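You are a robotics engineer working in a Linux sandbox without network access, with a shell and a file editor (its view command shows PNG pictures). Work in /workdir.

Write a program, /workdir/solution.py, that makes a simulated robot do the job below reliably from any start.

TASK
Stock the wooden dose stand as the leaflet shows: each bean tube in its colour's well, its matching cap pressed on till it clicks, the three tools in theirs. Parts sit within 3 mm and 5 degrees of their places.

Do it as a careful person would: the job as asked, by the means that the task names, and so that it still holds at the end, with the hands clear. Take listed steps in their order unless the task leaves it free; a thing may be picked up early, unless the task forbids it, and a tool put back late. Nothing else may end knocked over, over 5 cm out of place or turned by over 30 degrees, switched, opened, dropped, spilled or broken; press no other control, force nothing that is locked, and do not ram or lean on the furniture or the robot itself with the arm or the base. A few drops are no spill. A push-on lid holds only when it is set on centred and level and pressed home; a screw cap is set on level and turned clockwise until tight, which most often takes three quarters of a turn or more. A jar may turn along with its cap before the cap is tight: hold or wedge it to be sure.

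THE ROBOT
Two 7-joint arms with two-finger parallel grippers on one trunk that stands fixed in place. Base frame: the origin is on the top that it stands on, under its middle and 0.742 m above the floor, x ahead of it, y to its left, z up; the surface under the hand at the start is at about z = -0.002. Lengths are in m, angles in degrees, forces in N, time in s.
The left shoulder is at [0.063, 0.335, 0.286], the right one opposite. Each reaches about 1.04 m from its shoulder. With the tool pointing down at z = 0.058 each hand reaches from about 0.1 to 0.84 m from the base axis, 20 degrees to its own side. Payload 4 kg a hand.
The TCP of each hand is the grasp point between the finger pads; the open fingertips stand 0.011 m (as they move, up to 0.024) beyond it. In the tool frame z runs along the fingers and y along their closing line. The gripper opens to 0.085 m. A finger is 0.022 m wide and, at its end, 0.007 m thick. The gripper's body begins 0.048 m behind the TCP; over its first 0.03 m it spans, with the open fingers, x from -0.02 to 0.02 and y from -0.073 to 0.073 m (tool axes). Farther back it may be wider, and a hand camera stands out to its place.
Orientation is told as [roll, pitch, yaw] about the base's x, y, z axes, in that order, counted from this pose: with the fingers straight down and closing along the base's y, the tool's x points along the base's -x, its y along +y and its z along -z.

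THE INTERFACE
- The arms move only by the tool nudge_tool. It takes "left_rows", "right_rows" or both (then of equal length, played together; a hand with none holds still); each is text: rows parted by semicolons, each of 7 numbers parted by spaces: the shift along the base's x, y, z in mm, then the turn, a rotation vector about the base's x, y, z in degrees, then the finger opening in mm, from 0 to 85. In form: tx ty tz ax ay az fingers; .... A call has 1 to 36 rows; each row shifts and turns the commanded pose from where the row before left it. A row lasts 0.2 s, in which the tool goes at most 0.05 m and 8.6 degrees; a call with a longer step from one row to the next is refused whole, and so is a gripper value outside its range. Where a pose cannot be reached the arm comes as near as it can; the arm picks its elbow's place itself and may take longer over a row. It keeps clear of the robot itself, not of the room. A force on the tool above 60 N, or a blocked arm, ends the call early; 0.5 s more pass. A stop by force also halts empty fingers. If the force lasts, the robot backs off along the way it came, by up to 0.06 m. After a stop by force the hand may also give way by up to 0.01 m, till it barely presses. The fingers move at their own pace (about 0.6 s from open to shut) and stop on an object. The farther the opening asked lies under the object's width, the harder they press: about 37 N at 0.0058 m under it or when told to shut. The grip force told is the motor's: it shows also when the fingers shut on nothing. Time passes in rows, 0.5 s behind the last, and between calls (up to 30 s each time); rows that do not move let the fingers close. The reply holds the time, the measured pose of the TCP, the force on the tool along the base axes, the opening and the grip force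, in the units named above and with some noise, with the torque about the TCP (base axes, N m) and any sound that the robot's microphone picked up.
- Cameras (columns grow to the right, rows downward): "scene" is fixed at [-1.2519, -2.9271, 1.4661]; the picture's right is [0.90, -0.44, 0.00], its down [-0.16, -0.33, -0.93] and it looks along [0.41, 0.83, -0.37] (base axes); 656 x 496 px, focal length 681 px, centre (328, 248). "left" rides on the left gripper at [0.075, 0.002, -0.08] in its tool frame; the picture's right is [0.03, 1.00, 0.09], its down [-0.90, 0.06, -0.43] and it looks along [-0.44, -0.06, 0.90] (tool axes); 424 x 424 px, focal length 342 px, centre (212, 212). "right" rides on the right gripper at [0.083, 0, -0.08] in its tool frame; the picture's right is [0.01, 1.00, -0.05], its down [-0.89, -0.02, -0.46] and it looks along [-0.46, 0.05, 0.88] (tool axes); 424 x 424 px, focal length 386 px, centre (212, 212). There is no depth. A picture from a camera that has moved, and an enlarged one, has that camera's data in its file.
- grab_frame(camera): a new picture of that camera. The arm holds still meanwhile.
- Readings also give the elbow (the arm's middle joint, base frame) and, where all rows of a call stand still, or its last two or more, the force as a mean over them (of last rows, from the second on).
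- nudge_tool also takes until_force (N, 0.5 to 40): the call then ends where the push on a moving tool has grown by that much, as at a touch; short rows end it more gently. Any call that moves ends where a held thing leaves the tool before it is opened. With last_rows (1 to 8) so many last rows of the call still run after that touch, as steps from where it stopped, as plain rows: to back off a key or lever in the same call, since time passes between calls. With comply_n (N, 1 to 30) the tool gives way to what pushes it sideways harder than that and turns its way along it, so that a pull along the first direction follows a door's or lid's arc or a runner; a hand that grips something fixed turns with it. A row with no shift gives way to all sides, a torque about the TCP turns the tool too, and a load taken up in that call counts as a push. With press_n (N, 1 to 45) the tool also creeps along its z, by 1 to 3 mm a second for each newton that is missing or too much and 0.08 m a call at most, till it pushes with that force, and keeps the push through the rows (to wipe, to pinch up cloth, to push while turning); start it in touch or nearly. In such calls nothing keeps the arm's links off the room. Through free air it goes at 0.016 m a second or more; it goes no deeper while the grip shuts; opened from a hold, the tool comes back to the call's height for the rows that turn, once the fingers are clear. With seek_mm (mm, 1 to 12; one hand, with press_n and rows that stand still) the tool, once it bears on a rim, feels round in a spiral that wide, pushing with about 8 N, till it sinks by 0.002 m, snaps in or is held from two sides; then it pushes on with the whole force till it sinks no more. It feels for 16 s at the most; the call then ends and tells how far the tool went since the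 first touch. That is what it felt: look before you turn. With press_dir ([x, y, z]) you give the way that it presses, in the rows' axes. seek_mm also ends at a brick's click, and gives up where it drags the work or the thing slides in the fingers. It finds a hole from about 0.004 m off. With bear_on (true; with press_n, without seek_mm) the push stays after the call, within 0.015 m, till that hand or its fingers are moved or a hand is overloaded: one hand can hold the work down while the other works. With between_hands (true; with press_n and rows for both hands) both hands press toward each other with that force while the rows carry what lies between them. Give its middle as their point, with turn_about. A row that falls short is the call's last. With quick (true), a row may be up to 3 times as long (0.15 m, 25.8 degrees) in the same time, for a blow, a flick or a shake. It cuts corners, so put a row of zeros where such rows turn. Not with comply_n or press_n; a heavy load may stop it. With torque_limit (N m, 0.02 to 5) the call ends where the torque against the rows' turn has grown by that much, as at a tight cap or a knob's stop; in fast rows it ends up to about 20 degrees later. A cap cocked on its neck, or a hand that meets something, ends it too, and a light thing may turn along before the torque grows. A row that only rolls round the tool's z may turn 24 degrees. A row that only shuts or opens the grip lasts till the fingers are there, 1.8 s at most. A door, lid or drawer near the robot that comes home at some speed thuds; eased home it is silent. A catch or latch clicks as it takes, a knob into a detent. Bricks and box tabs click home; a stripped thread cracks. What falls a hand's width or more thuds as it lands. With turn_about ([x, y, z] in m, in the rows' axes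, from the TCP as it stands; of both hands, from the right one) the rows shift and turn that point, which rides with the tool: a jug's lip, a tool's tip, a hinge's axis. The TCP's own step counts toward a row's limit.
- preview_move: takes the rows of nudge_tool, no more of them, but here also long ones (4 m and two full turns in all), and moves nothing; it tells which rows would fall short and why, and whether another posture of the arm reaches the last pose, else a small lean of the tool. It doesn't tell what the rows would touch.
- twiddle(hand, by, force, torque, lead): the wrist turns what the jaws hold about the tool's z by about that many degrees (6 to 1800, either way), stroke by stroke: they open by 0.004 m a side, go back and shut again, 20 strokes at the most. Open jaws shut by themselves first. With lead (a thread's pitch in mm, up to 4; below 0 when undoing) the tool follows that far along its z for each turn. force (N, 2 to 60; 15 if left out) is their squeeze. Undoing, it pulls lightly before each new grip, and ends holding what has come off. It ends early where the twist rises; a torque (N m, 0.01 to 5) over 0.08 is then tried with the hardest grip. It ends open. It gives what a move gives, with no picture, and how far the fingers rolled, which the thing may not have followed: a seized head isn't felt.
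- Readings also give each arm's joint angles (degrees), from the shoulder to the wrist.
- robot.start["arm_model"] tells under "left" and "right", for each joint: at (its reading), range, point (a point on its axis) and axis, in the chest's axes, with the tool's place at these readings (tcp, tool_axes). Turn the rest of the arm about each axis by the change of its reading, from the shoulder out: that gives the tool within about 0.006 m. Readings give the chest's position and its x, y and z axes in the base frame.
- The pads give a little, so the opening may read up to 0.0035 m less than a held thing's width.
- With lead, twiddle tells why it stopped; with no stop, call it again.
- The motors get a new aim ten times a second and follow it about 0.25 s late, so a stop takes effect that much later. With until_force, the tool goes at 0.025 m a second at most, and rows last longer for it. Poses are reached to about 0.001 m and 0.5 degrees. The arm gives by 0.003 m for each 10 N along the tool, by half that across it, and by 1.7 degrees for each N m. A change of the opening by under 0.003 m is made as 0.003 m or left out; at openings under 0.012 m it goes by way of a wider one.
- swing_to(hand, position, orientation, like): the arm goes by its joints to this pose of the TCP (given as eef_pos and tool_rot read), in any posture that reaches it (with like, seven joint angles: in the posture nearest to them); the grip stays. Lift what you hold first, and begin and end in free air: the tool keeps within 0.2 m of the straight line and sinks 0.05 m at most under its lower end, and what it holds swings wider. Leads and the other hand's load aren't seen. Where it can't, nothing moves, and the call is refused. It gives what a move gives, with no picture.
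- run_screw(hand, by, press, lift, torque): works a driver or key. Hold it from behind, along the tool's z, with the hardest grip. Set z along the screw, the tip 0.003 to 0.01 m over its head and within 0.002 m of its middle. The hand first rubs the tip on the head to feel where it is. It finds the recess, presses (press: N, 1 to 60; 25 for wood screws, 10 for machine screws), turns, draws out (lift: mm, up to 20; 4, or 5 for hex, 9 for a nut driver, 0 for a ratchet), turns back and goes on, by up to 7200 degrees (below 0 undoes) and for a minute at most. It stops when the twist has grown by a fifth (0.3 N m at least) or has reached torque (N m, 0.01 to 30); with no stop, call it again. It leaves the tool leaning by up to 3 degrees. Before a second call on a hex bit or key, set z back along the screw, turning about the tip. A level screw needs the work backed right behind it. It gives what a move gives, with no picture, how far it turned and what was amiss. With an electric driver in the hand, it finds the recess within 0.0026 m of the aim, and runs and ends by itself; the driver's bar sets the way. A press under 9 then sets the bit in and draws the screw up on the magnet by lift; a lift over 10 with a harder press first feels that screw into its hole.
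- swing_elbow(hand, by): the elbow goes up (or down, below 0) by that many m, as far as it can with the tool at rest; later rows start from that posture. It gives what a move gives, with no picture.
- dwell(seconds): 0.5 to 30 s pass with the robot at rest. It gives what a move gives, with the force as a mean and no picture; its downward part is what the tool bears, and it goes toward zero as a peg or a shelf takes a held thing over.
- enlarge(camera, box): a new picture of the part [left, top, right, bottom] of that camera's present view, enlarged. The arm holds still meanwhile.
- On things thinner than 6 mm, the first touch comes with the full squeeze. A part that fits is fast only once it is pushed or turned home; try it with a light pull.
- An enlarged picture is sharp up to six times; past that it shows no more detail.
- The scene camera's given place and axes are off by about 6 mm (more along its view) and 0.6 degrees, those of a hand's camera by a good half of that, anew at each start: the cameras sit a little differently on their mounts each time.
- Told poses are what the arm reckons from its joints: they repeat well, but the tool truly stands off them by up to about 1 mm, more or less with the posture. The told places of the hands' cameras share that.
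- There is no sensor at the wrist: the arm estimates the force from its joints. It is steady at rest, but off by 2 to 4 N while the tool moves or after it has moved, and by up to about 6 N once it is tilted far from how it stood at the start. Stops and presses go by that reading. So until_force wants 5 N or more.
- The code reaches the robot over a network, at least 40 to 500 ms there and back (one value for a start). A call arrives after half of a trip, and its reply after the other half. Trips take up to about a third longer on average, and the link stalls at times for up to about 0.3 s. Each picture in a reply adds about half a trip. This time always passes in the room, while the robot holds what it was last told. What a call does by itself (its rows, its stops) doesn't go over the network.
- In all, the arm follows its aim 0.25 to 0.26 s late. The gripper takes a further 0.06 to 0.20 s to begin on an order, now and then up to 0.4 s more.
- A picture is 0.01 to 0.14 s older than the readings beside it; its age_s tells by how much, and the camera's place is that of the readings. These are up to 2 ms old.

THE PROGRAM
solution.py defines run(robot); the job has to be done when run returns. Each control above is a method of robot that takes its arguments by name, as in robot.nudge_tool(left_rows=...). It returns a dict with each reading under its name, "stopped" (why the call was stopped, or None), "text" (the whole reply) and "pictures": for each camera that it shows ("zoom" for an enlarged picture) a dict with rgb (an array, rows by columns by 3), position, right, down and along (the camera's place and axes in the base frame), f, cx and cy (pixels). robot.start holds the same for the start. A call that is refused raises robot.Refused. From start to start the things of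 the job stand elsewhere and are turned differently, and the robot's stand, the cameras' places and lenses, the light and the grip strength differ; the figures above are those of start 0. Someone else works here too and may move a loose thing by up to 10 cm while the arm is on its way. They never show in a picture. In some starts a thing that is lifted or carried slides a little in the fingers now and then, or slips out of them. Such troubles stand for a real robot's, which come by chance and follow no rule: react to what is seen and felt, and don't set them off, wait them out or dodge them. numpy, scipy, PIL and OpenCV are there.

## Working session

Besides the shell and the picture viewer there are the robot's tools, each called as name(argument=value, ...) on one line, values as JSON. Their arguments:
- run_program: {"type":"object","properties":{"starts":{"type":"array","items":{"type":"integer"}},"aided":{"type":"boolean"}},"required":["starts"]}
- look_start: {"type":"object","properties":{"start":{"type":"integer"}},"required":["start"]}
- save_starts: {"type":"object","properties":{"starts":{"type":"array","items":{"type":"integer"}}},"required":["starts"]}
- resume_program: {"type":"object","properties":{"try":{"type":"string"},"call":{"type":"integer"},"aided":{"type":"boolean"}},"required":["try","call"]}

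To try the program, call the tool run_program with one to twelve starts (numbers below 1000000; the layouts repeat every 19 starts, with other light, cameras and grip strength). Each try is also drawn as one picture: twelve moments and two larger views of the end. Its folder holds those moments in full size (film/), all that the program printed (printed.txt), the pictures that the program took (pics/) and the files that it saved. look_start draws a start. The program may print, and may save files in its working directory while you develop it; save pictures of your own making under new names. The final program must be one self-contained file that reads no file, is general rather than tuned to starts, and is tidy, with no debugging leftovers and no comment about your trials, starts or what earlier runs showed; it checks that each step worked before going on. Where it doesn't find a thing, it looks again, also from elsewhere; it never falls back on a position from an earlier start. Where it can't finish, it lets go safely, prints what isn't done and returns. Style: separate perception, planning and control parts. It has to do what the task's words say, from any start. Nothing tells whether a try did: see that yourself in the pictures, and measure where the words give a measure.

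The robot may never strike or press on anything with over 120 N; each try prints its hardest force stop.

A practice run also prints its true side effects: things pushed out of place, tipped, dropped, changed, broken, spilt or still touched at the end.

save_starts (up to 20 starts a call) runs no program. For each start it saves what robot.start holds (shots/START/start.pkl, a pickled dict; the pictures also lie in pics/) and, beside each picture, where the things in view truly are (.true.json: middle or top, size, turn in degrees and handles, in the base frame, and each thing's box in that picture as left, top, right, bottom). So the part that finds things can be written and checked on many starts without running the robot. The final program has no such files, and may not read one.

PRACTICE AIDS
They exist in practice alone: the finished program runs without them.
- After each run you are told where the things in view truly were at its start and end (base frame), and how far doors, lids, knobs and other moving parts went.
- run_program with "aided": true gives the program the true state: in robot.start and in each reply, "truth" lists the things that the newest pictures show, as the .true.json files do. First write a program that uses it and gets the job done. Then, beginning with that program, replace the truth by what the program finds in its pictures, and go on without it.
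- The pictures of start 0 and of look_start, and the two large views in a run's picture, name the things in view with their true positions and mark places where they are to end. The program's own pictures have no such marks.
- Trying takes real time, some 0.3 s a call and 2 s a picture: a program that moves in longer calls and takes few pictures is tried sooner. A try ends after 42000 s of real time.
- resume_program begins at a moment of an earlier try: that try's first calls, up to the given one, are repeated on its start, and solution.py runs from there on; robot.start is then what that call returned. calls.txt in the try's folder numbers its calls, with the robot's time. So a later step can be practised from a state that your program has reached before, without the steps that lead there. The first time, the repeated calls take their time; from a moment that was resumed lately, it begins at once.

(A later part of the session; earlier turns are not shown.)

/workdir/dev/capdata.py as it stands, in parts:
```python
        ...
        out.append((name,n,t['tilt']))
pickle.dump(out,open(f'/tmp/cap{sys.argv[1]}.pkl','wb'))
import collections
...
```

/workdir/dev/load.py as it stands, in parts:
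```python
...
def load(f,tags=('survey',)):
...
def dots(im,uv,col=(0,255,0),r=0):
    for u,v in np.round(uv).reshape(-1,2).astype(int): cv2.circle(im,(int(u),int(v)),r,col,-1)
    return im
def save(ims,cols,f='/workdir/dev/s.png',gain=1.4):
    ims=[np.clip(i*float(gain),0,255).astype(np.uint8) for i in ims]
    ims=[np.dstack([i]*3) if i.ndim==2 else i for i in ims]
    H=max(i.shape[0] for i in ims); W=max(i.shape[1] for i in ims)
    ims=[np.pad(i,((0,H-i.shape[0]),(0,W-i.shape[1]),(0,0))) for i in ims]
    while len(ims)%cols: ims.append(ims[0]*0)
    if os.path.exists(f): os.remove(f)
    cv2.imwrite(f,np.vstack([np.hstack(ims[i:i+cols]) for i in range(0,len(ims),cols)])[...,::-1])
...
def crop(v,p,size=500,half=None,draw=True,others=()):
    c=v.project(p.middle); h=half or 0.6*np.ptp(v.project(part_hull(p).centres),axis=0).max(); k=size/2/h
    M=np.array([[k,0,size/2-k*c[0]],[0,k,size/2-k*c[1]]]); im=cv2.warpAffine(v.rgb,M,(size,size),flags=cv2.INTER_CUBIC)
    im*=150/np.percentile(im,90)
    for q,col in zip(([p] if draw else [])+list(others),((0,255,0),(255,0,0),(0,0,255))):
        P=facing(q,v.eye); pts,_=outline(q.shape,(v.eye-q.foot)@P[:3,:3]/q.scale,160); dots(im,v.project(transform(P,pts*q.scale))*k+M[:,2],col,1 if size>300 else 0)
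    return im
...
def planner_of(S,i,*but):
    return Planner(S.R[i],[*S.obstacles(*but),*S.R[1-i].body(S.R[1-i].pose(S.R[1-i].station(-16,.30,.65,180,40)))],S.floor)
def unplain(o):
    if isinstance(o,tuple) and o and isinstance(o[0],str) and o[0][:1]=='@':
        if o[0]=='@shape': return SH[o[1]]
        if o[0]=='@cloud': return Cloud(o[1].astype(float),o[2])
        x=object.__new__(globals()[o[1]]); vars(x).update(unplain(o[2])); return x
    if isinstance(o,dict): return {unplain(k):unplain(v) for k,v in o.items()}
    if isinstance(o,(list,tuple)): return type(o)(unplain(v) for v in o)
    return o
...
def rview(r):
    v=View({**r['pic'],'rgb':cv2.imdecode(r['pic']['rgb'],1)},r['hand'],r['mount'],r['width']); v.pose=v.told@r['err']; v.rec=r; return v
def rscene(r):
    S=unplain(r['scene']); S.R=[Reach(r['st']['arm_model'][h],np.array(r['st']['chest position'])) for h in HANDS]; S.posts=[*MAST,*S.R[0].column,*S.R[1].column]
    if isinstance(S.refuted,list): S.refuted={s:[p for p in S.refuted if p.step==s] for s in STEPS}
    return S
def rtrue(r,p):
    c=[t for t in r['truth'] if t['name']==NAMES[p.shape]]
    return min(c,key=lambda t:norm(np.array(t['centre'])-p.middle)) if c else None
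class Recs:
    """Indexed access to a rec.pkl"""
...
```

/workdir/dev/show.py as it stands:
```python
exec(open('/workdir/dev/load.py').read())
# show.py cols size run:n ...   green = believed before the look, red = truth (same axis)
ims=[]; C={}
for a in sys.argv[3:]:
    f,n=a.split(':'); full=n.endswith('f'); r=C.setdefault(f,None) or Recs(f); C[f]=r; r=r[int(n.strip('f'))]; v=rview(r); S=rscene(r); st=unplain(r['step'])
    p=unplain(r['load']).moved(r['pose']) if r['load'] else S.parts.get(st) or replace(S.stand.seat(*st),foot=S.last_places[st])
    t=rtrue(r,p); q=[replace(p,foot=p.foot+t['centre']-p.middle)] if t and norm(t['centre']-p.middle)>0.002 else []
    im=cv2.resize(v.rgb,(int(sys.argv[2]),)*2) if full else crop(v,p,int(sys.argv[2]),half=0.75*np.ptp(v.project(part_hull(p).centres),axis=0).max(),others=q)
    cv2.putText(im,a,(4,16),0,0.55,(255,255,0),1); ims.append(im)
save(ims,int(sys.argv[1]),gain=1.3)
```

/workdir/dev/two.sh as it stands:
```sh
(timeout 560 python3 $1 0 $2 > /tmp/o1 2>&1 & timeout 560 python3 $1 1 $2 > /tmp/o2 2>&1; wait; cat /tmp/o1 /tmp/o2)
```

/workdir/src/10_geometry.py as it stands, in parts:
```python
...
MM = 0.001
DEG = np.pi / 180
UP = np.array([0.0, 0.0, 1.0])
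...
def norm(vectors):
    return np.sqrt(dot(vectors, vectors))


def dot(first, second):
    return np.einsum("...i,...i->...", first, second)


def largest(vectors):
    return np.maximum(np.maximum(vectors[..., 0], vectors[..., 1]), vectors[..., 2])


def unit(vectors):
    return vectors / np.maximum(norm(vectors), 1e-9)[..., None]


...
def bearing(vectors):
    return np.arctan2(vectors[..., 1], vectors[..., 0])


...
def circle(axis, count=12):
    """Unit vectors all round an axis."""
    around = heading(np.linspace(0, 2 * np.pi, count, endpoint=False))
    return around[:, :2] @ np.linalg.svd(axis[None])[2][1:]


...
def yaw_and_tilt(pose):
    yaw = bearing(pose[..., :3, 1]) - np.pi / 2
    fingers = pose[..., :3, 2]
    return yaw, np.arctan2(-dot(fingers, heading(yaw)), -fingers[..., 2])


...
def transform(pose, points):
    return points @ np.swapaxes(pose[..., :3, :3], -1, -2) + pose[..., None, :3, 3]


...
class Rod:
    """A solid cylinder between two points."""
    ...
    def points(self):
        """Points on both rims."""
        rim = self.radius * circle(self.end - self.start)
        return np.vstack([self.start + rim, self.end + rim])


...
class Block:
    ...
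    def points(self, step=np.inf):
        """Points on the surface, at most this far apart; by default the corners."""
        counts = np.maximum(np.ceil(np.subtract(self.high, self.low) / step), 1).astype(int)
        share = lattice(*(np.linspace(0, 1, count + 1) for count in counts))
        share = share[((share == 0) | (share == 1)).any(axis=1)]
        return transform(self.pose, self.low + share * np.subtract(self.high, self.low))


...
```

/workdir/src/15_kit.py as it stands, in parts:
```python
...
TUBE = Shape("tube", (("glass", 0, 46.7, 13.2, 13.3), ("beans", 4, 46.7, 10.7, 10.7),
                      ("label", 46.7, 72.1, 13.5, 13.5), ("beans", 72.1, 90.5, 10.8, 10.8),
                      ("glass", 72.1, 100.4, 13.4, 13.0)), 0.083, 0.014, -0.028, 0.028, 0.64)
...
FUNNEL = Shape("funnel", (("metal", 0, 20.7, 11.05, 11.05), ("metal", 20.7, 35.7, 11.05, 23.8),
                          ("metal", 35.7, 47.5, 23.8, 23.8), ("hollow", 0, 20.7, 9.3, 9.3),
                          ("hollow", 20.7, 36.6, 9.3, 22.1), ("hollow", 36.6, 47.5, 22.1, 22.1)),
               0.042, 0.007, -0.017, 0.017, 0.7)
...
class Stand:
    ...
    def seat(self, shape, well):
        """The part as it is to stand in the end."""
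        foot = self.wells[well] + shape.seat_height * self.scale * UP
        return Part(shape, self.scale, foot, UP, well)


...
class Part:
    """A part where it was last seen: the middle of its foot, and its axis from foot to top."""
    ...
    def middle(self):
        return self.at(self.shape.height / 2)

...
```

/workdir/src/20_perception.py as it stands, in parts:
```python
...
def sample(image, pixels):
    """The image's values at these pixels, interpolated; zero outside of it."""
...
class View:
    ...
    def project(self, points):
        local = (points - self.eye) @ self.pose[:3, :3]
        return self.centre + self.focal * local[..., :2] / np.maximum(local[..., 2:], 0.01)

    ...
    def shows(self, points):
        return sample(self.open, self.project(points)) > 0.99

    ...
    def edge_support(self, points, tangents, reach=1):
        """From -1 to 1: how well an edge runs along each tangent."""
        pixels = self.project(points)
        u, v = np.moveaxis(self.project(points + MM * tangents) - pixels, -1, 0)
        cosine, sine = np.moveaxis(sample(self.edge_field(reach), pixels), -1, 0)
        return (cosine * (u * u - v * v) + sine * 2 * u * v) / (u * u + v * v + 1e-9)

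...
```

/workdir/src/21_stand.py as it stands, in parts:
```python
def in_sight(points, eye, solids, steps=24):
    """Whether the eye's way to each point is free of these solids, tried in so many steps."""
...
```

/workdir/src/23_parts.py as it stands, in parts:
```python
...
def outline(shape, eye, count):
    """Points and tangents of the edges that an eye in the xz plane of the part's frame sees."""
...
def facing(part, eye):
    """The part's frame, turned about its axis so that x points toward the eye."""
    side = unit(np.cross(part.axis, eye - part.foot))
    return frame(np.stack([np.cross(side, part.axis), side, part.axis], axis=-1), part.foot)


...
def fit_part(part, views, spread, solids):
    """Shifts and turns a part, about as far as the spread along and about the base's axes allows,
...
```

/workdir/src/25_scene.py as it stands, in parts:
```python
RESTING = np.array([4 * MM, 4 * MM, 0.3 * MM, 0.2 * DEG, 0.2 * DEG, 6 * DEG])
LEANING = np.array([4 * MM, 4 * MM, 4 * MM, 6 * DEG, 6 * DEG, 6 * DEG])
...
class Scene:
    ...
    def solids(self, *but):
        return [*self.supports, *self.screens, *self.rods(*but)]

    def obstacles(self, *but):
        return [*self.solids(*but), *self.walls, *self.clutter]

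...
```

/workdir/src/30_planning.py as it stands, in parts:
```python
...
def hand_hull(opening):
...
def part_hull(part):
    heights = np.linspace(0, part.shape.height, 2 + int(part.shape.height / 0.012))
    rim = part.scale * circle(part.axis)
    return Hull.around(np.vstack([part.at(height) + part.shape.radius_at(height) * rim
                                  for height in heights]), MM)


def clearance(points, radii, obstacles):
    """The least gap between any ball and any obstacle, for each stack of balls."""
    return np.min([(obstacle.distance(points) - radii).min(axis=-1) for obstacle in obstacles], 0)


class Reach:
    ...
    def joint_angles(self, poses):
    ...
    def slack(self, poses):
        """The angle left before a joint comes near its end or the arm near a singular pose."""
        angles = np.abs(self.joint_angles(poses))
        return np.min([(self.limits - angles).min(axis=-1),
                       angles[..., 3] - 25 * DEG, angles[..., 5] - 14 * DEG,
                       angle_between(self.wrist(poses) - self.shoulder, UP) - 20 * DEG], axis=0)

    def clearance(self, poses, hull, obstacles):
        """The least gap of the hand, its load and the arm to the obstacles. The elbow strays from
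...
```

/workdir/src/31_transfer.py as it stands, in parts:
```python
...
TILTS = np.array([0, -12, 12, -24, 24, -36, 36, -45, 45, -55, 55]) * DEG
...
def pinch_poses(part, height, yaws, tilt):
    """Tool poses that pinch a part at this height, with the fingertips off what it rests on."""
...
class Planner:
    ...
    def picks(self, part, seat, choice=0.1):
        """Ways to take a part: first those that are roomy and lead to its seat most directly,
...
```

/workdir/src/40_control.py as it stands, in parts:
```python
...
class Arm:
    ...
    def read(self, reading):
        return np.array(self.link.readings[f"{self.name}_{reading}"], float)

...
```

View /workdir/dev/s.png

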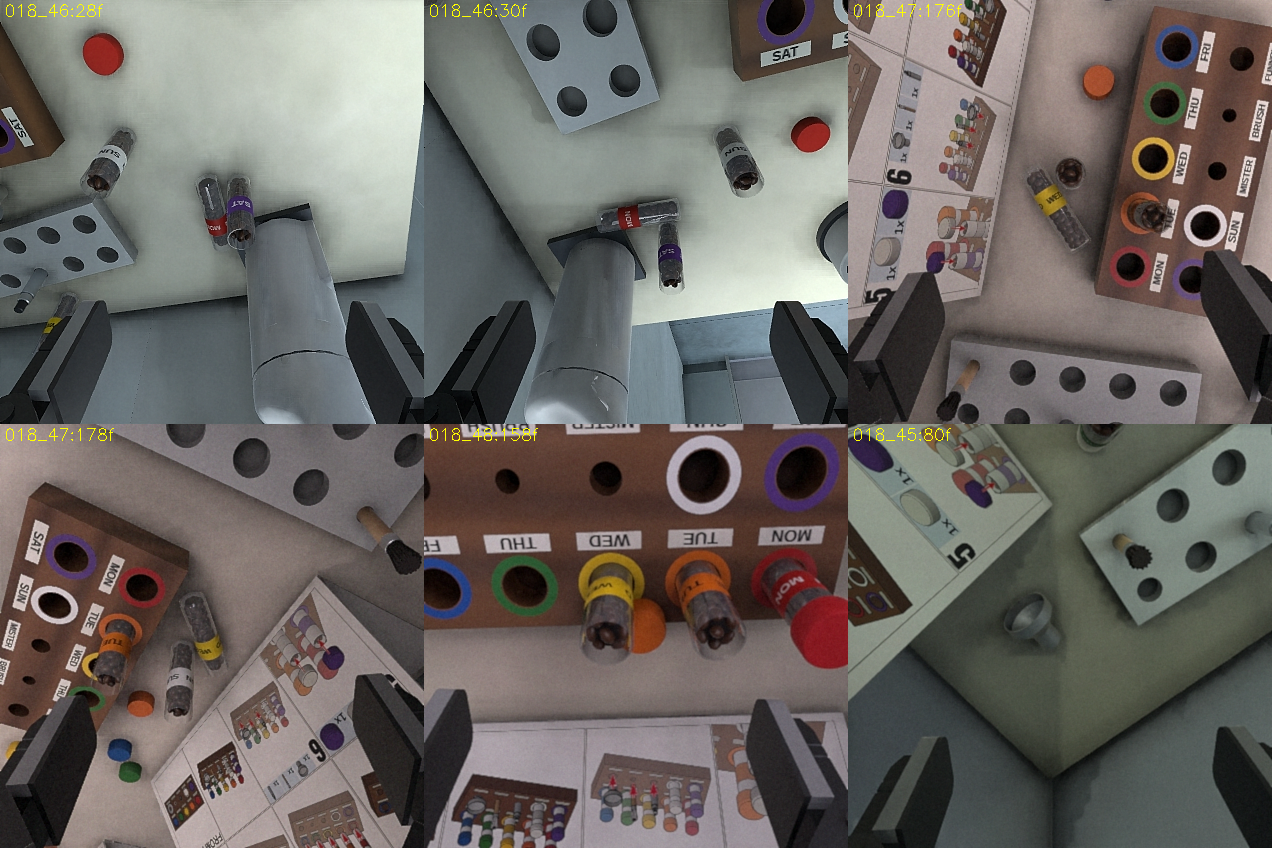

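```bash
cd /workdir && sed -n 176,200p runs/018_start45/log.txt | cut -c1-200; cat > /tmp/t.py <<'E'
exec(open('/workdir/dev/load.py').read())
R=Recs('018_45'); 
for n in range(80,100):
    r=R[n]; S=rscene(r)
    if (FUNNEL,9) in S.parts: break
p=S.parts[FUNNEL,9]; print(n,p.middle,p.axis)
for i in (0,1):
  P=planner_of(S,i,p.step)
  for yaw in bearing(p.axis)+np.array([0,np.pi]):
    for tilt in TILTS[:5]:
        poses=pinch_poses(p,p.shape.grip_height,np.array([yaw]),tilt); h=hand_hull(0.056)
        g=[P.reach.clearance(poses,h,[o,Rod(UP*5,UP*6,.1)])[0] for o in P.obstacles]; k=np.argmin(g)
        gh=clearance(transform(poses,h.centres),h.radii,P.obstacles)[0]
        print(i,int(yaw/DEG),int(tilt/DEG),'slack %.0f'%(P.reach.slack(poses)[0]/DEG),(P.reach.joint_angles(poses)[0]/DEG).round(),'gap %.3f hand %.3f'%(g[k],gh),k,type(P.obstacles[k]).__name__)
print(S.leaflets[0].points().round(2), S.corner[:3,3])
E
python3 /tmp/t.py
```

```text
      TEXT ['heard: thud', 'stopped in row 9 (left hand): the held thing left the tool; the commanded pose is now the measured one'] F [0.0, -1.0, 0.7]
funnel: it slipped out of the fingers
  search funnel9 t=836/648
    find v79-82 0.65 funnel9@[0.62  0.29  0.014] ax[-0.05 -0.94  0.34] true-seen [-1.3  0.2 -0.3] tilt 70 7s
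    tour t=871/674
    find v83-92 0.57 funnel9@[ 0.281 -0.244  0.02 ] ax[ 0.  0. -1.] true-seen [338.4 534.3  -5.9] tilt 70 16s
    drift 0.039
    find v93-96 0.40 funnel9@[ 0.276 -0.244  0.02 ] ax[ 0. -0. -1.] true-seen [343.3 534.   -5.9] tilt 70 5s
  search funnel9 t=967/755
    find v97-100 0.37 funnel9@[ 0.324 -0.049  0.057] ax[-0.91 -0.23  0.34] true-seen [295.2 339.5 -42.6] tilt 70 9s
    tour t=1019/792
    find v101-110 0.56 funnel9@[ 0.329 -0.096  0.056] ax[-0.94 -0.03  0.34] true-seen [289.8 386.2 -42.1] tilt 70 14s
    drift 0.060
    find v111-114 0.17 funnel9@[ 0.325 -0.083  0.057] ax[-0.94 -0.05  0.34] true-seen [293.7 373.3 -42.6] tilt 70 7s
  search funnel9 t=1117/875
    find v115-118 0.31 funnel9@[ 0.243 -0.193  0.02 ] ax[ 0.  0. -1.] true-seen [376.3 482.7  -6. ] tilt 70 8s
    tour t=1179/916
    find v119-128 0.49 funnel9@[ 0.327 -0.04   0.056] ax[-0.94 -0.02  0.33] true-seen [292.  330.1 -42.3] tilt 70 12s
    find v129-132 0.33 funnel9@[ 0.308 -0.186  0.02 ] ax[-0.  0. -1.] true-seen [311.4 475.8  -5.7] tilt 70 11s
    drift 0.062
    stand v133-136 True moved 1.4
    find v133-136 0.31 funnel9@[0.34  0.072 0.062] ax[ 0. -0. -1.] true-seen [279.1 218.4 -48.1] tilt 70 9s
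    find v137-140 0.26 funnel9@[ 0.142 -0.066  0.02 ] ax[-0. -0. -1.] true-seen [477.  355.9  -5.8] tilt 70 7s
    drift 0.043
    find v141-144 0.36 funnel9@[ 0.402 -0.108  0.062] ax[-0. -0. -1.] true-seen [216.5 398.3 -48.1] tilt 70 7s
93 [ 0.28060292 -0.24432123  0.01992307] [ 0.00013368  0.00012465 -0.99999998]
0 42 0 slack 41 [69. 58.  0. 67. -0. 55. 68.] gap 0.003 hand 0.003 15 Rod
0 42 -12 slack 33 [75. 62.  0. 58. 12. 66. 57.] gap 0.003 hand 0.003 15 Rod
0 42 12 slack 35 [ 63.  56.   0.  73. -15.  49.  84.] gap 0.003 hand 0.003 15 Rod
0 42 -24 slack 22 [79. 69.  0. 47. 21. 79. 51.] gap -0.020 hand -0.020 35 Rod
0 42 24 slack 33 [ 57.  56.   0.  77. -33.  47. 103.] gap 0.003 hand 0.003 15 Rod
0 222 0 slack 41 [  69.   58.    0.   67.   -0.   55. -112.] gap 0.003 hand 0.003 15 Rod
0 222 -12 slack 35 [ 63.  56.   0.  73. -15.  49. -96.] gap 0.003 hand 0.003 15 Rod
0 222 12 slack 33 [  75.   62.    0.   58.   12.   66. -123.] gap 0.003 hand 0.003 15 Rod
0 222 -24 slack 33 [ 57.  56.   0.  77. -33.  47. -77.] gap 0.003 hand 0.003 15 Rod
0 222 24 slack 22 [  79.   69.    0.   47.   21.   79. -129.] gap -0.020 hand -0.020 35 Rod
1 42 0 slack -12 [  21.   32.    0.  146.    0.    2. -158.] gap 0.003 hand 0.003 15 Rod
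1 42 -12 slack -30 [  13.   35.    0.  157. -165.   23.   15.] gap 0.003 hand 0.003 15 Rod
1 42 12 slack -9 [  26.   35.    0.  134.    9.   23. -172.] gap 0.003 hand 0.003 15 Rod
1 42 -24 slack -26 [  -2.   54.    0.  169. -161.   63.   33.] gap -0.008 hand -0.008 11 Rod
1 42 24 slack -11 [  29.   41.    0.  123.    9.   40. -174.] gap 0.003 hand 0.003 15 Rod
1 222 0 slack -12 [ 21.  32.   0. 146.   0.   2.  22.] gap 0.003 hand 0.003 15 Rod
1 222 -12 slack 9 [ 26.  35.   0. 134.   9.  23.   8.] gap 0.003 hand 0.003 15 Rod
1 222 12 slack -30 [  13.   35.    0.  157. -165.   23. -165.] gap 0.003 hand 0.003 15 Rod
1 222 -24 slack 20 [ 29.  41.   0. 123.   9.  40.   6.] gap 0.003 hand 0.003 15 Rod
1 222 24 slack -26 [  -2.   54.    0.  169. -161.   63. -147.] gap -0.008 hand -0.008 11 Rod
[[ 0.55 -0.23 -0.  ]
 [ 0.71 -0.22  0.27]
 [ 0.54  0.21 -0.  ]
 [ 0.7   0.21  0.27]
 [ 0.65 -0.22 -0.06]
 [ 0.81 -0.22  0.21]
 [ 0.64  0.21 -0.06]
 [ 0.8   0.22  0.21]] [ 0.74822171  0.4597437  -0.00433734]
```

```bash
cd /workdir && cat > /tmp/t.py <<'E'
exec(open('/workdir/dev/load.py').read())
R=Recs('018_45'); S=rscene(R[80])
ax=unit(np.array([-0.05,-0.94,0.34])); p=Part(FUNNEL,S.stand.scale,np.array([0.62,0.29,0.014])-ax*0.024,ax,9)
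for i in (0,):
  P=planner_of(S,i,p.step)
  for yaw in bearing(p.axis)+np.array([0,np.pi]):
    for tilt in TILTS[:7]:
        poses=pinch_poses(p,p.shape.grip_height,np.array([yaw]),tilt); h=hand_hull(0.056)
        g=[P.reach.clearance(poses,h,[o,Rod(UP*5,UP*6,.1)])[0] for o in P.obstacles]; k=np.argmin(g)
        gh=clearance(transform(poses,h.centres),h.radii,P.obstacles)[0]
        print(i,int(yaw/DEG),int(tilt/DEG),'slack %.0f'%(P.reach.slack(poses)[0]/DEG),(P.reach.joint_angles(poses)[0]/DEG).round(),'gap %.3f hand %.3f'%(g[k],gh),k,type(P.obstacles[k]).__name__)
  print([(np.round(np.array(yaw_and_tilt(c.pose))/DEG),round(c.merit,2)) for c in P.picks(p,S.stand.seat(FUNNEL,9))])
E
python3 /tmp/t.py; grep -n "fetch funnel" -A4 runs/018_start45/log.txt | cut -c1-160 | head -30
```

```text
0 -93 0 slack 35 [  6.  51.   0.  81.  -0.  49. -93.] gap -0.001 hand -0.001 2 Block
0 -93 -12 slack 36 [ -1.  52.   0.  81. -16.  50. -76.] gap 0.020 hand 0.020 2 Block
0 -93 12 slack 38 [  13.   52.    0.   79.   15.   52. -109.] gap -0.024 hand -0.024 2 Block
0 -93 -24 slack 41 [ -7.  54.   0.  79. -29.  55. -61.] gap -0.001 hand -0.001 29 Block
0 -93 24 slack 41 [  19.   56.    0.   76.   27.   59. -122.] gap -0.039 hand -0.039 2 Block
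0 -93 -36 slack 49 [-13.  59.   0.  76. -39.  63. -50.] gap -0.071 hand -0.060 29 Block
0 -93 36 slack 32 [  24.   61.    0.   71.   36.   68. -131.] gap -0.047 hand -0.047 2 Block
0 86 0 slack 35 [ 6. 51.  0. 81. -0. 49. 87.] gap -0.032 hand -0.032 2 Block
0 86 -12 slack 38 [13. 52.  0. 79. 15. 52. 71.] gap -0.043 hand -0.043 2 Block
0 86 12 slack 36 [ -1.  52.   0.  81. -16.  50. 104.] gap -0.023 hand -0.023 2 Block
0 86 -24 slack 45 [19. 56.  0. 76. 27. 59. 58.] gap -0.056 hand -0.056 2 Block
0 86 24 slack 41 [ -7.  54.   0.  79. -29.  55. 119.] gap -0.007 hand -0.007 2 Block
0 86 -36 slack 44 [24. 61.  0. 71. 36. 68. 49.] gap -0.064 hand -0.064 2 Block
0 86 36 slack 33 [-13.  59.   0.  76. -39.  63. 130.] gap -0.071 hand -0.060 29 Block
[(array([-93., -12.]), np.float64(-0.49))]
171:  fetch funnel9 t=808/630
172-    approach -> left [-252.   -0.] m1.26 o0.067
173-    follow funnel9 v77-77 True 1.01 moved [-0.2 -0.2  0.1] true-seen [-0.8 -0.3 -0. ] tilt 0 
174-    follow funnel9 v78-78 True 0.91 moved [-0.4 -0.7  0.2] true-seen [-0.4  0.3 -0.3] tilt 0 
175-  insert t=833/645
--
211:  fetch funnel9 t=1699/1324
212-    approach -> 
213-  fetch -> False
214-  make_room funnel9 t=1699/1324
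215-    approach -> 
--
224:  fetch funnel9 t=1878/1463
225-    approach -> 
226-  fetch -> False
227-  make_room funnel9 t=1878/1463
228-    approach -> 
```

```bash
cd /workdir && sed -n 204,224p runs/018_start45/log.txt | cut -c1-160; cat > /tmp/t.py <<'E'
exec(open('/workdir/dev/load.py').read())
R=Recs('018_45')
for n in range(150,200):
    S=rscene(R[n]); p=S.parts.get((FUNNEL,9))
    if p is not None and p.middle[0]>0.6: break
print(n,p.middle,p.axis)
P=planner_of(S,0,p.step)
yaw=bearing(p.axis)
for tilt in TILTS[:5]:
        poses=pinch_poses(p,p.shape.grip_height,np.array([yaw]),tilt); h=hand_hull(0.056)
        g=[P.reach.clearance(poses,h,[o,Rod(UP*5,UP*6,.1)])[0] for o in P.obstacles]; k=np.argmin(g)
        print(int(yaw/DEG),int(tilt/DEG),'gap %.3f'%(g[k]),k,type(P.obstacles[k]).__name__)
c=S.clutter[0].tree.data; print(c[norm(c-p.middle)<0.1].round(2)[::4])
E
python3 /tmp/t.py | head -40
```

```text
    find v149-152 0.30 funnel9@[0.743 0.289 0.014] ax[-0.43  0.84  0.34] true-seen [-124.     0.7   -0.5] tilt 70 6s
    find v153-156 0.40 funnel9@[ 0.312 -0.202  0.02 ] ax[-0.  0. -1.] true-seen [306.8 491.5  -5.9] tilt 70 9s
    find v157-160 0.46 funnel9@[-0.031 -0.4    0.096] ax[-0.46  0.03  0.89] true-seen [650.2 690.2 -82. ] tilt 70 6s
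    find v161-164 0.32 funnel9@[ 0.561 -0.549  0.02 ] ax[ 0. -0. -1.] true-seen [ 58.1 839.1  -6.1] tilt 70 7s
    find v165-168 0.42 funnel9@[0.459 0.272 0.012] ax[ 0.44 -0.21 -0.88] true-seen [159.9  17.7   1.5] tilt 70 8s
    find v169-172 0.77 funnel9@[0.621 0.29  0.014] ax[-0.05 -0.94  0.34] true-seen [-1.6 -0.  -0.1] tilt 70 9s
    find v173-176 0.63 funnel9@[0.62  0.29  0.014] ax[-0.04 -0.94  0.34] true-seen [-1.2  0.2 -0.3] tilt 70 6s
  fetch funnel9 t=1699/1324
    approach -> 
  fetch -> False
  make_room funnel9 t=1699/1324
    approach -> 
  make_room -> False
funnel: there is no way to take it
  search funnel9 t=1699/1327
    find v177-180 0.55 funnel9@[0.512 0.325 0.02 ] ax[-0.05  0.34 -0.94] true-seen [107.4 -34.8  -5.7] tilt 70 7s
    tour t=1748/1360
    find v181-190 0.47 funnel9@[0.34  0.13  0.062] ax[-0.  0. -1.] true-seen [279.  159.7 -47.9] tilt 70 14s
    find v191-194 0.67 funnel9@[0.623 0.289 0.014] ax[-0.13 -0.93  0.33] true-seen [-4.4  0.5 -0.4] tilt 70 8s
    find v195-198 0.50 funnel9@[0.62  0.29  0.014] ax[-0.04 -0.94  0.34] true-seen [-1.4  0.1 -0.4] tilt 70 5s
  fetch funnel9 t=1878/1463
173 [0.62063039 0.29002335 0.01409758] [-0.04582415 -0.93987042  0.33844311]
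-92 0 gap -0.006 31 Cloud
-92 -12 gap -0.004 31 Cloud
-92 12 gap -0.024 2 Block
-92 -24 gap -0.005 31 Cloud
-92 24 gap -0.039 2 Block
[[0.6  0.26 0.06]
 [0.6  0.27 0.07]
 [0.6  0.28 0.08]
 [0.61 0.27 0.07]]
```

```bash
cd /workdir && cat > /tmp/t.py <<'E'
exec(open('/workdir/dev/load.py').read())
R=Recs('018_45'); S=rscene(R[173]); p=S.parts[FUNNEL,9]; ims=[]
V=[rview(r) for r in R[195:199]+R[173:177]]
p=fit_part(p,V,LEANING,[]); print(p.middle,p.axis,rtrue(R[173],p))
for v in V[:4]: ims.append(crop(v,p,310,draw=False))
for v in V[:4]:
    im=crop(v,p,310,draw=False); c=v.project(p.middle); h=0.6*np.ptp(v.project(part_hull(p).centres),axis=0).max(); k=310/2/h
    P=facing(p,v.eye); pts,tg=outline(p.shape,(v.eye-p.foot)@P[:3,:3]/p.scale,100); pts=transform(P,pts*p.scale); s=v.edge_support(pts,tg@P[:3,:3].T,2)
    print(s.mean().round(2),v.edge_support(pts,tg@P[:3,:3].T,1).mean().round(2))
    for q,x in zip(v.project(pts),s): dots(im,(q-c)*k+155,(0,255,0) if x>0.4 else (255,0,0),2)
    ims.append(im)
for v in V[4:]: ims.append(crop(v,p,310,draw=False))
save(ims,4,gain=1.2)
E
python3 /tmp/t.py
```

```text
[0.62028917 0.28978986 0.0143561 ] [-0.04378974 -0.93866259  0.34204532] {'name': 'dosing funnel', 'centre': [0.619, 0.29, 0.014], 'size': [0.049, 0.049, 0.049], 'yaw': 2.0, 'tilt': 70, 'foot_top_z': [-0.022, 0.05]}
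0.63 0.71
0.58 0.66
0.42 0.48
0.52 0.62
```

View /workdir/dev/s.png

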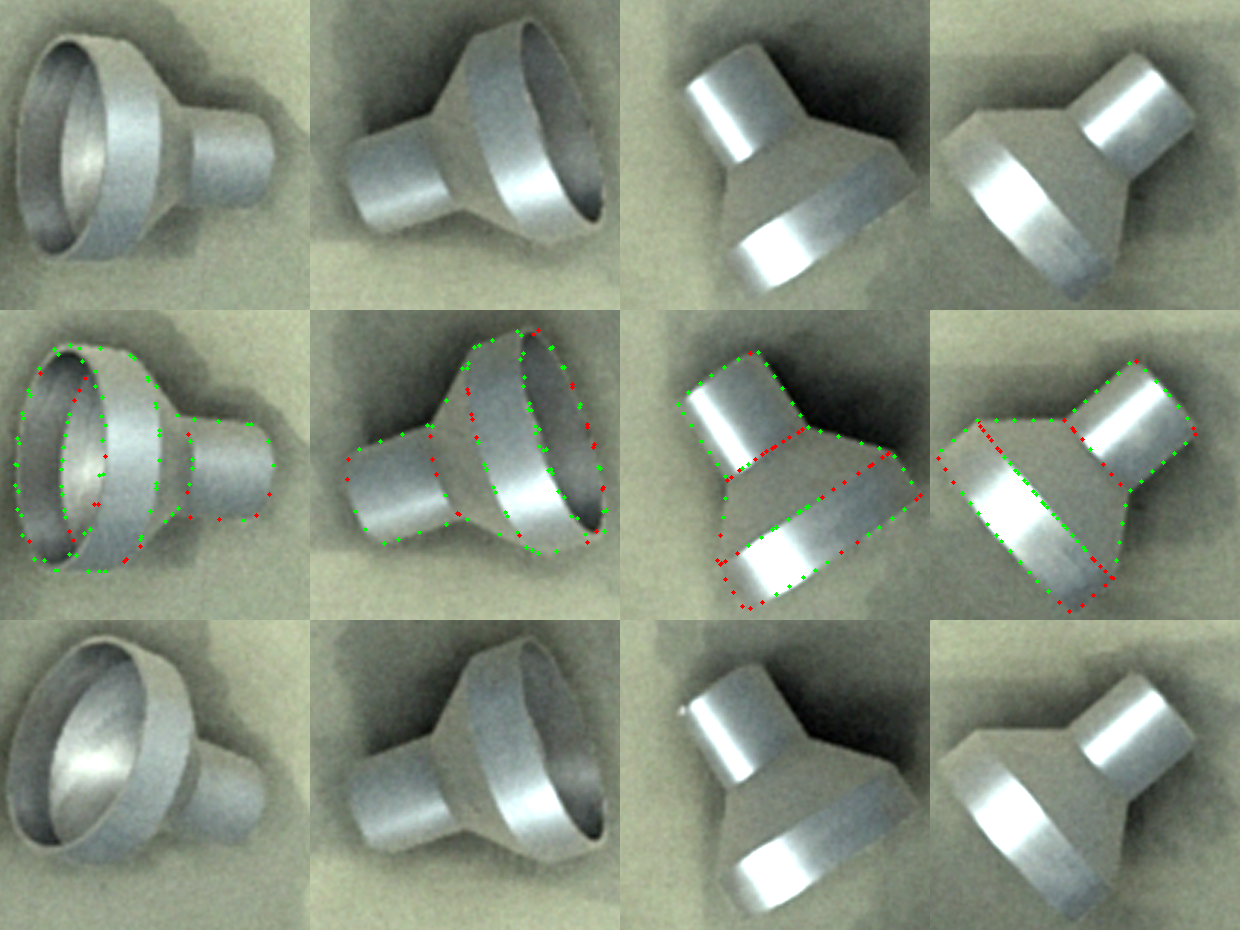

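```bash
cd /workdir && cat > /tmp/t.py <<'E'
exec(open('/workdir/dev/load.py').read())
L=pickle.load(open(f'/tmp/cap{sys.argv[1]}.pkl','rb')); C={}; out=[]
for name,n,tilt in L:
    R=C.get(name) or C.setdefault(name,Recs(name)); r=R[n]; S=rscene(r); st=unplain(r['step']); p=S.parts[st]; v=rview(r)
    p=fit_part(p,[v],RESTING,[])
    side=dot(unit(v.eye-p.middle),p.axis)
    if abs(side)<0.3: continue
    c=p.top if side>0 else p.foot; A=circle(p.axis,36)
    rings=c+np.array([3,6,9,11.5,14.7])[:,None,None]*MM*p.scale*A
    g=np.log(largest(sample(v.smooth,v.project(rings)))+10); ok=in_sight(rings,v.eye,S.solids(st,(TUBE,st[1])))&v.shows(rings)
    if ok.mean()<0.9: continue
    step=g[4]-g[3]
    out.append((name,n,tilt,st[1],side,norm(v.eye-c),np.median(g[4])-np.median(g[:4]),np.quantile(step,.75),np.quantile(step,.5),np.subtract(*np.quantile(g[:4],[.9,.1]))))
pickle.dump(out,open(f'/tmp/capf{sys.argv[1]}.pkl','wb'))
E
sh dev/two.sh /tmp/t.py; python3 - <<'E'
import pickle,numpy as np
np.set_printoptions(suppress=True,precision=2,linewidth=200)
O=sum((pickle.load(open(f'/tmp/capf{i}.pkl','rb')) for i in (0,1)),[])
U=np.array([o[6:] for o in O if o[2]==0]); print(len(U)); print(np.quantile(U,[0,.05,.5,.9,.97,1],axis=0))
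for o in O:
    if o[2] or o[6]>0.08: print(*o[:4],np.array(o[4:]))
E
```

```text
163
[[-0.12 -0.05 -0.08  0.01]
 [-0.07 -0.03 -0.07  0.02]
 [-0.02 -0.   -0.02  0.05]
 [ 0.    0.01 -0.    0.15]
 [ 0.04  0.02  0.    0.26]
 [ 0.07  0.05  0.02  0.42]]
016_21 64 90 2 [-0.54  0.26  0.06  0.3   0.06  0.11]
016_21 66 90 2 [ 0.88  0.14  0.01  0.01 -0.01  0.1 ]
016_21 67 90 2 [ 0.99  0.12 -0.05 -0.03 -0.05  0.12]
018_46 1372 90 2 [0.46 0.26 0.04 0.28 0.16 0.55]
018_46 1373 90 2 [0.38 0.26 0.2  0.38 0.13 0.73]
018_46 1375 90 2 [ 0.81  0.15 -0.03  0.01 -0.01  0.16]
018_46 1376 90 2 [ 0.96  0.12 -0.06 -0.03 -0.04  0.22]
018_46 1389 126 2 [-0.78  0.26  0.4   0.47  0.38  0.53]
018_46 1392 126 2 [-0.6   0.26  0.66  0.65  0.39  0.83]
018_46 1491 90 2 [-0.5   0.26  0.37  0.5   0.24  0.81]
018_46 1492 90 2 [0.32 0.26 0.07 0.21 0.04 0.3 ]
018_46 1493 90 2 [-0.59  0.16  0.41  0.52  0.29  0.65]
018_46 1494 90 2 [-0.77  0.12  0.27  0.47  0.31  0.57]
018_46 1499 90 2 [ 0.81  0.15 -0.    0.01 -0.01  0.11]
018_46 1500 90 2 [ 0.96  0.12 -0.07 -0.03 -0.05  0.14]
018_48 182 180 2 [0.87 0.26 0.38 0.4  0.27 0.34]
018_48 183 180 2 [0.88 0.26 0.35 0.43 0.34 0.41]
018_48 184 180 2 [1.   0.26 0.38 0.58 0.54 0.42]
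018_48 185 180 2 [0.87 0.26 0.39 0.43 0.37 0.41]
018_48 186 180 2 [0.86 0.16 0.35 0.45 0.27 0.35]
018_48 187 180 2 [-1.    0.17  0.39  0.82  0.68  0.54]
018_48 188 180 2 [-1.    0.13  0.23  0.63  0.47  0.45]
018_48 189 90 2 [-0.47  0.26  0.13  0.28  0.22  0.55]
```

```bash
cd /workdir && grep -n "tube2" runs/018_start46/log.txt | cut -c1-190 | head -24; python3 dev/show.py 4 300 018_46:448 018_46:449 018_46:449f 018_46:1381
```

```text
259:complete tube2 t=3724/2750
260:  fetch tube2 t=3724/2750
262:    follow tube2 v434-434 True 1.12 moved [ 0.4 -0.3  0. ] true-seen [ 1.1 -0.6  1. ] tilt 0 
263:    follow tube2 v435-435 True 1.10 moved [-0.1  0.3  0. ] true-seen [ 1.2 -0.9  0.9] tilt 0 
266:      DEVDROP tube2@[0.409 0.126 0.173] ax[-0.01  0.    1.  ]
268:  search tube2 t=3746/2765
272:    find v436-439 0.93 tube2@[0.437 0.083 0.003] ax[ 0.47 -0.88  0.  ] true-seen [0.6 0.2 0.4] tilt 90 3s
275:    find v440-443 0.79 tube2@[0.438 0.083 0.002] ax[ 0.48 -0.88  0.  ] true-seen [0.4 0.1 0.5] tilt 90 3s
276:  fetch tube2 t=3822/2825
279:  make_room tube2 t=3822/2825
283:    find v444-447 0.74 tube2@[0.418 0.118 0.003] ax[ 0.48 -0.88  0.  ] true-seen [0.5 0.2 0.5] tilt 90 3s
284:  fetch tube2 t=3877/2864
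286:    follow tube2 v448-448 True 0.97 moved [-0.  0. -0.] true-seen [0.5 0.1 0.5] tilt 90 [ 0.48  -0.877  0.003]
287:    follow tube2 v449-449 False 0.26 moved [0. 0. 0.] true-seen [0.5 0.1 0.5] tilt 90 [ 0.48  -0.877  0.003]
288:  search tube2 t=3894/2874
290:    find v450-453 0.75 tube2@[0.418 0.118 0.003] ax[ 0.48 -0.88  0.  ] true-seen [0.7 0.1 0.3] tilt 90 5s
291:    find v454-457 0.60 tube2@[0.418 0.118 0.002] ax[ 0.48 -0.88  0.  ] true-seen [0.5 0.2 0.6] tilt 90 3s
292:  fetch tube2 t=3967/2932
294:    follow tube2 v458-458 True 0.99 moved [ 0.  -0.1  0. ] true-seen [0.5 0.3 0.5] tilt 90 [ 0.48  -0.877  0.003]
295:    follow tube2 v459-459 False 0.25 moved [0. 0. 0.] true-seen [0.5 0.3 0.5] tilt 90 [ 0.48  -0.877  0.003]
296:  search tube2 t=3984/2942
298:    find v460-463 0.73 tube2@[0.419 0.119 0.003] ax[ 0.42 -0.9  -0.12] true-seen [ 0.4 -0.9 -0.4] tilt 90 5s
299:    find v464-467 0.58 tube2@[0.419 0.116 0.002] ax[ 0.46 -0.88  0.13] true-seen [-0.   1.9  0.9] tilt 90 4s
300:  fetch tube2 t=4057/2995
```

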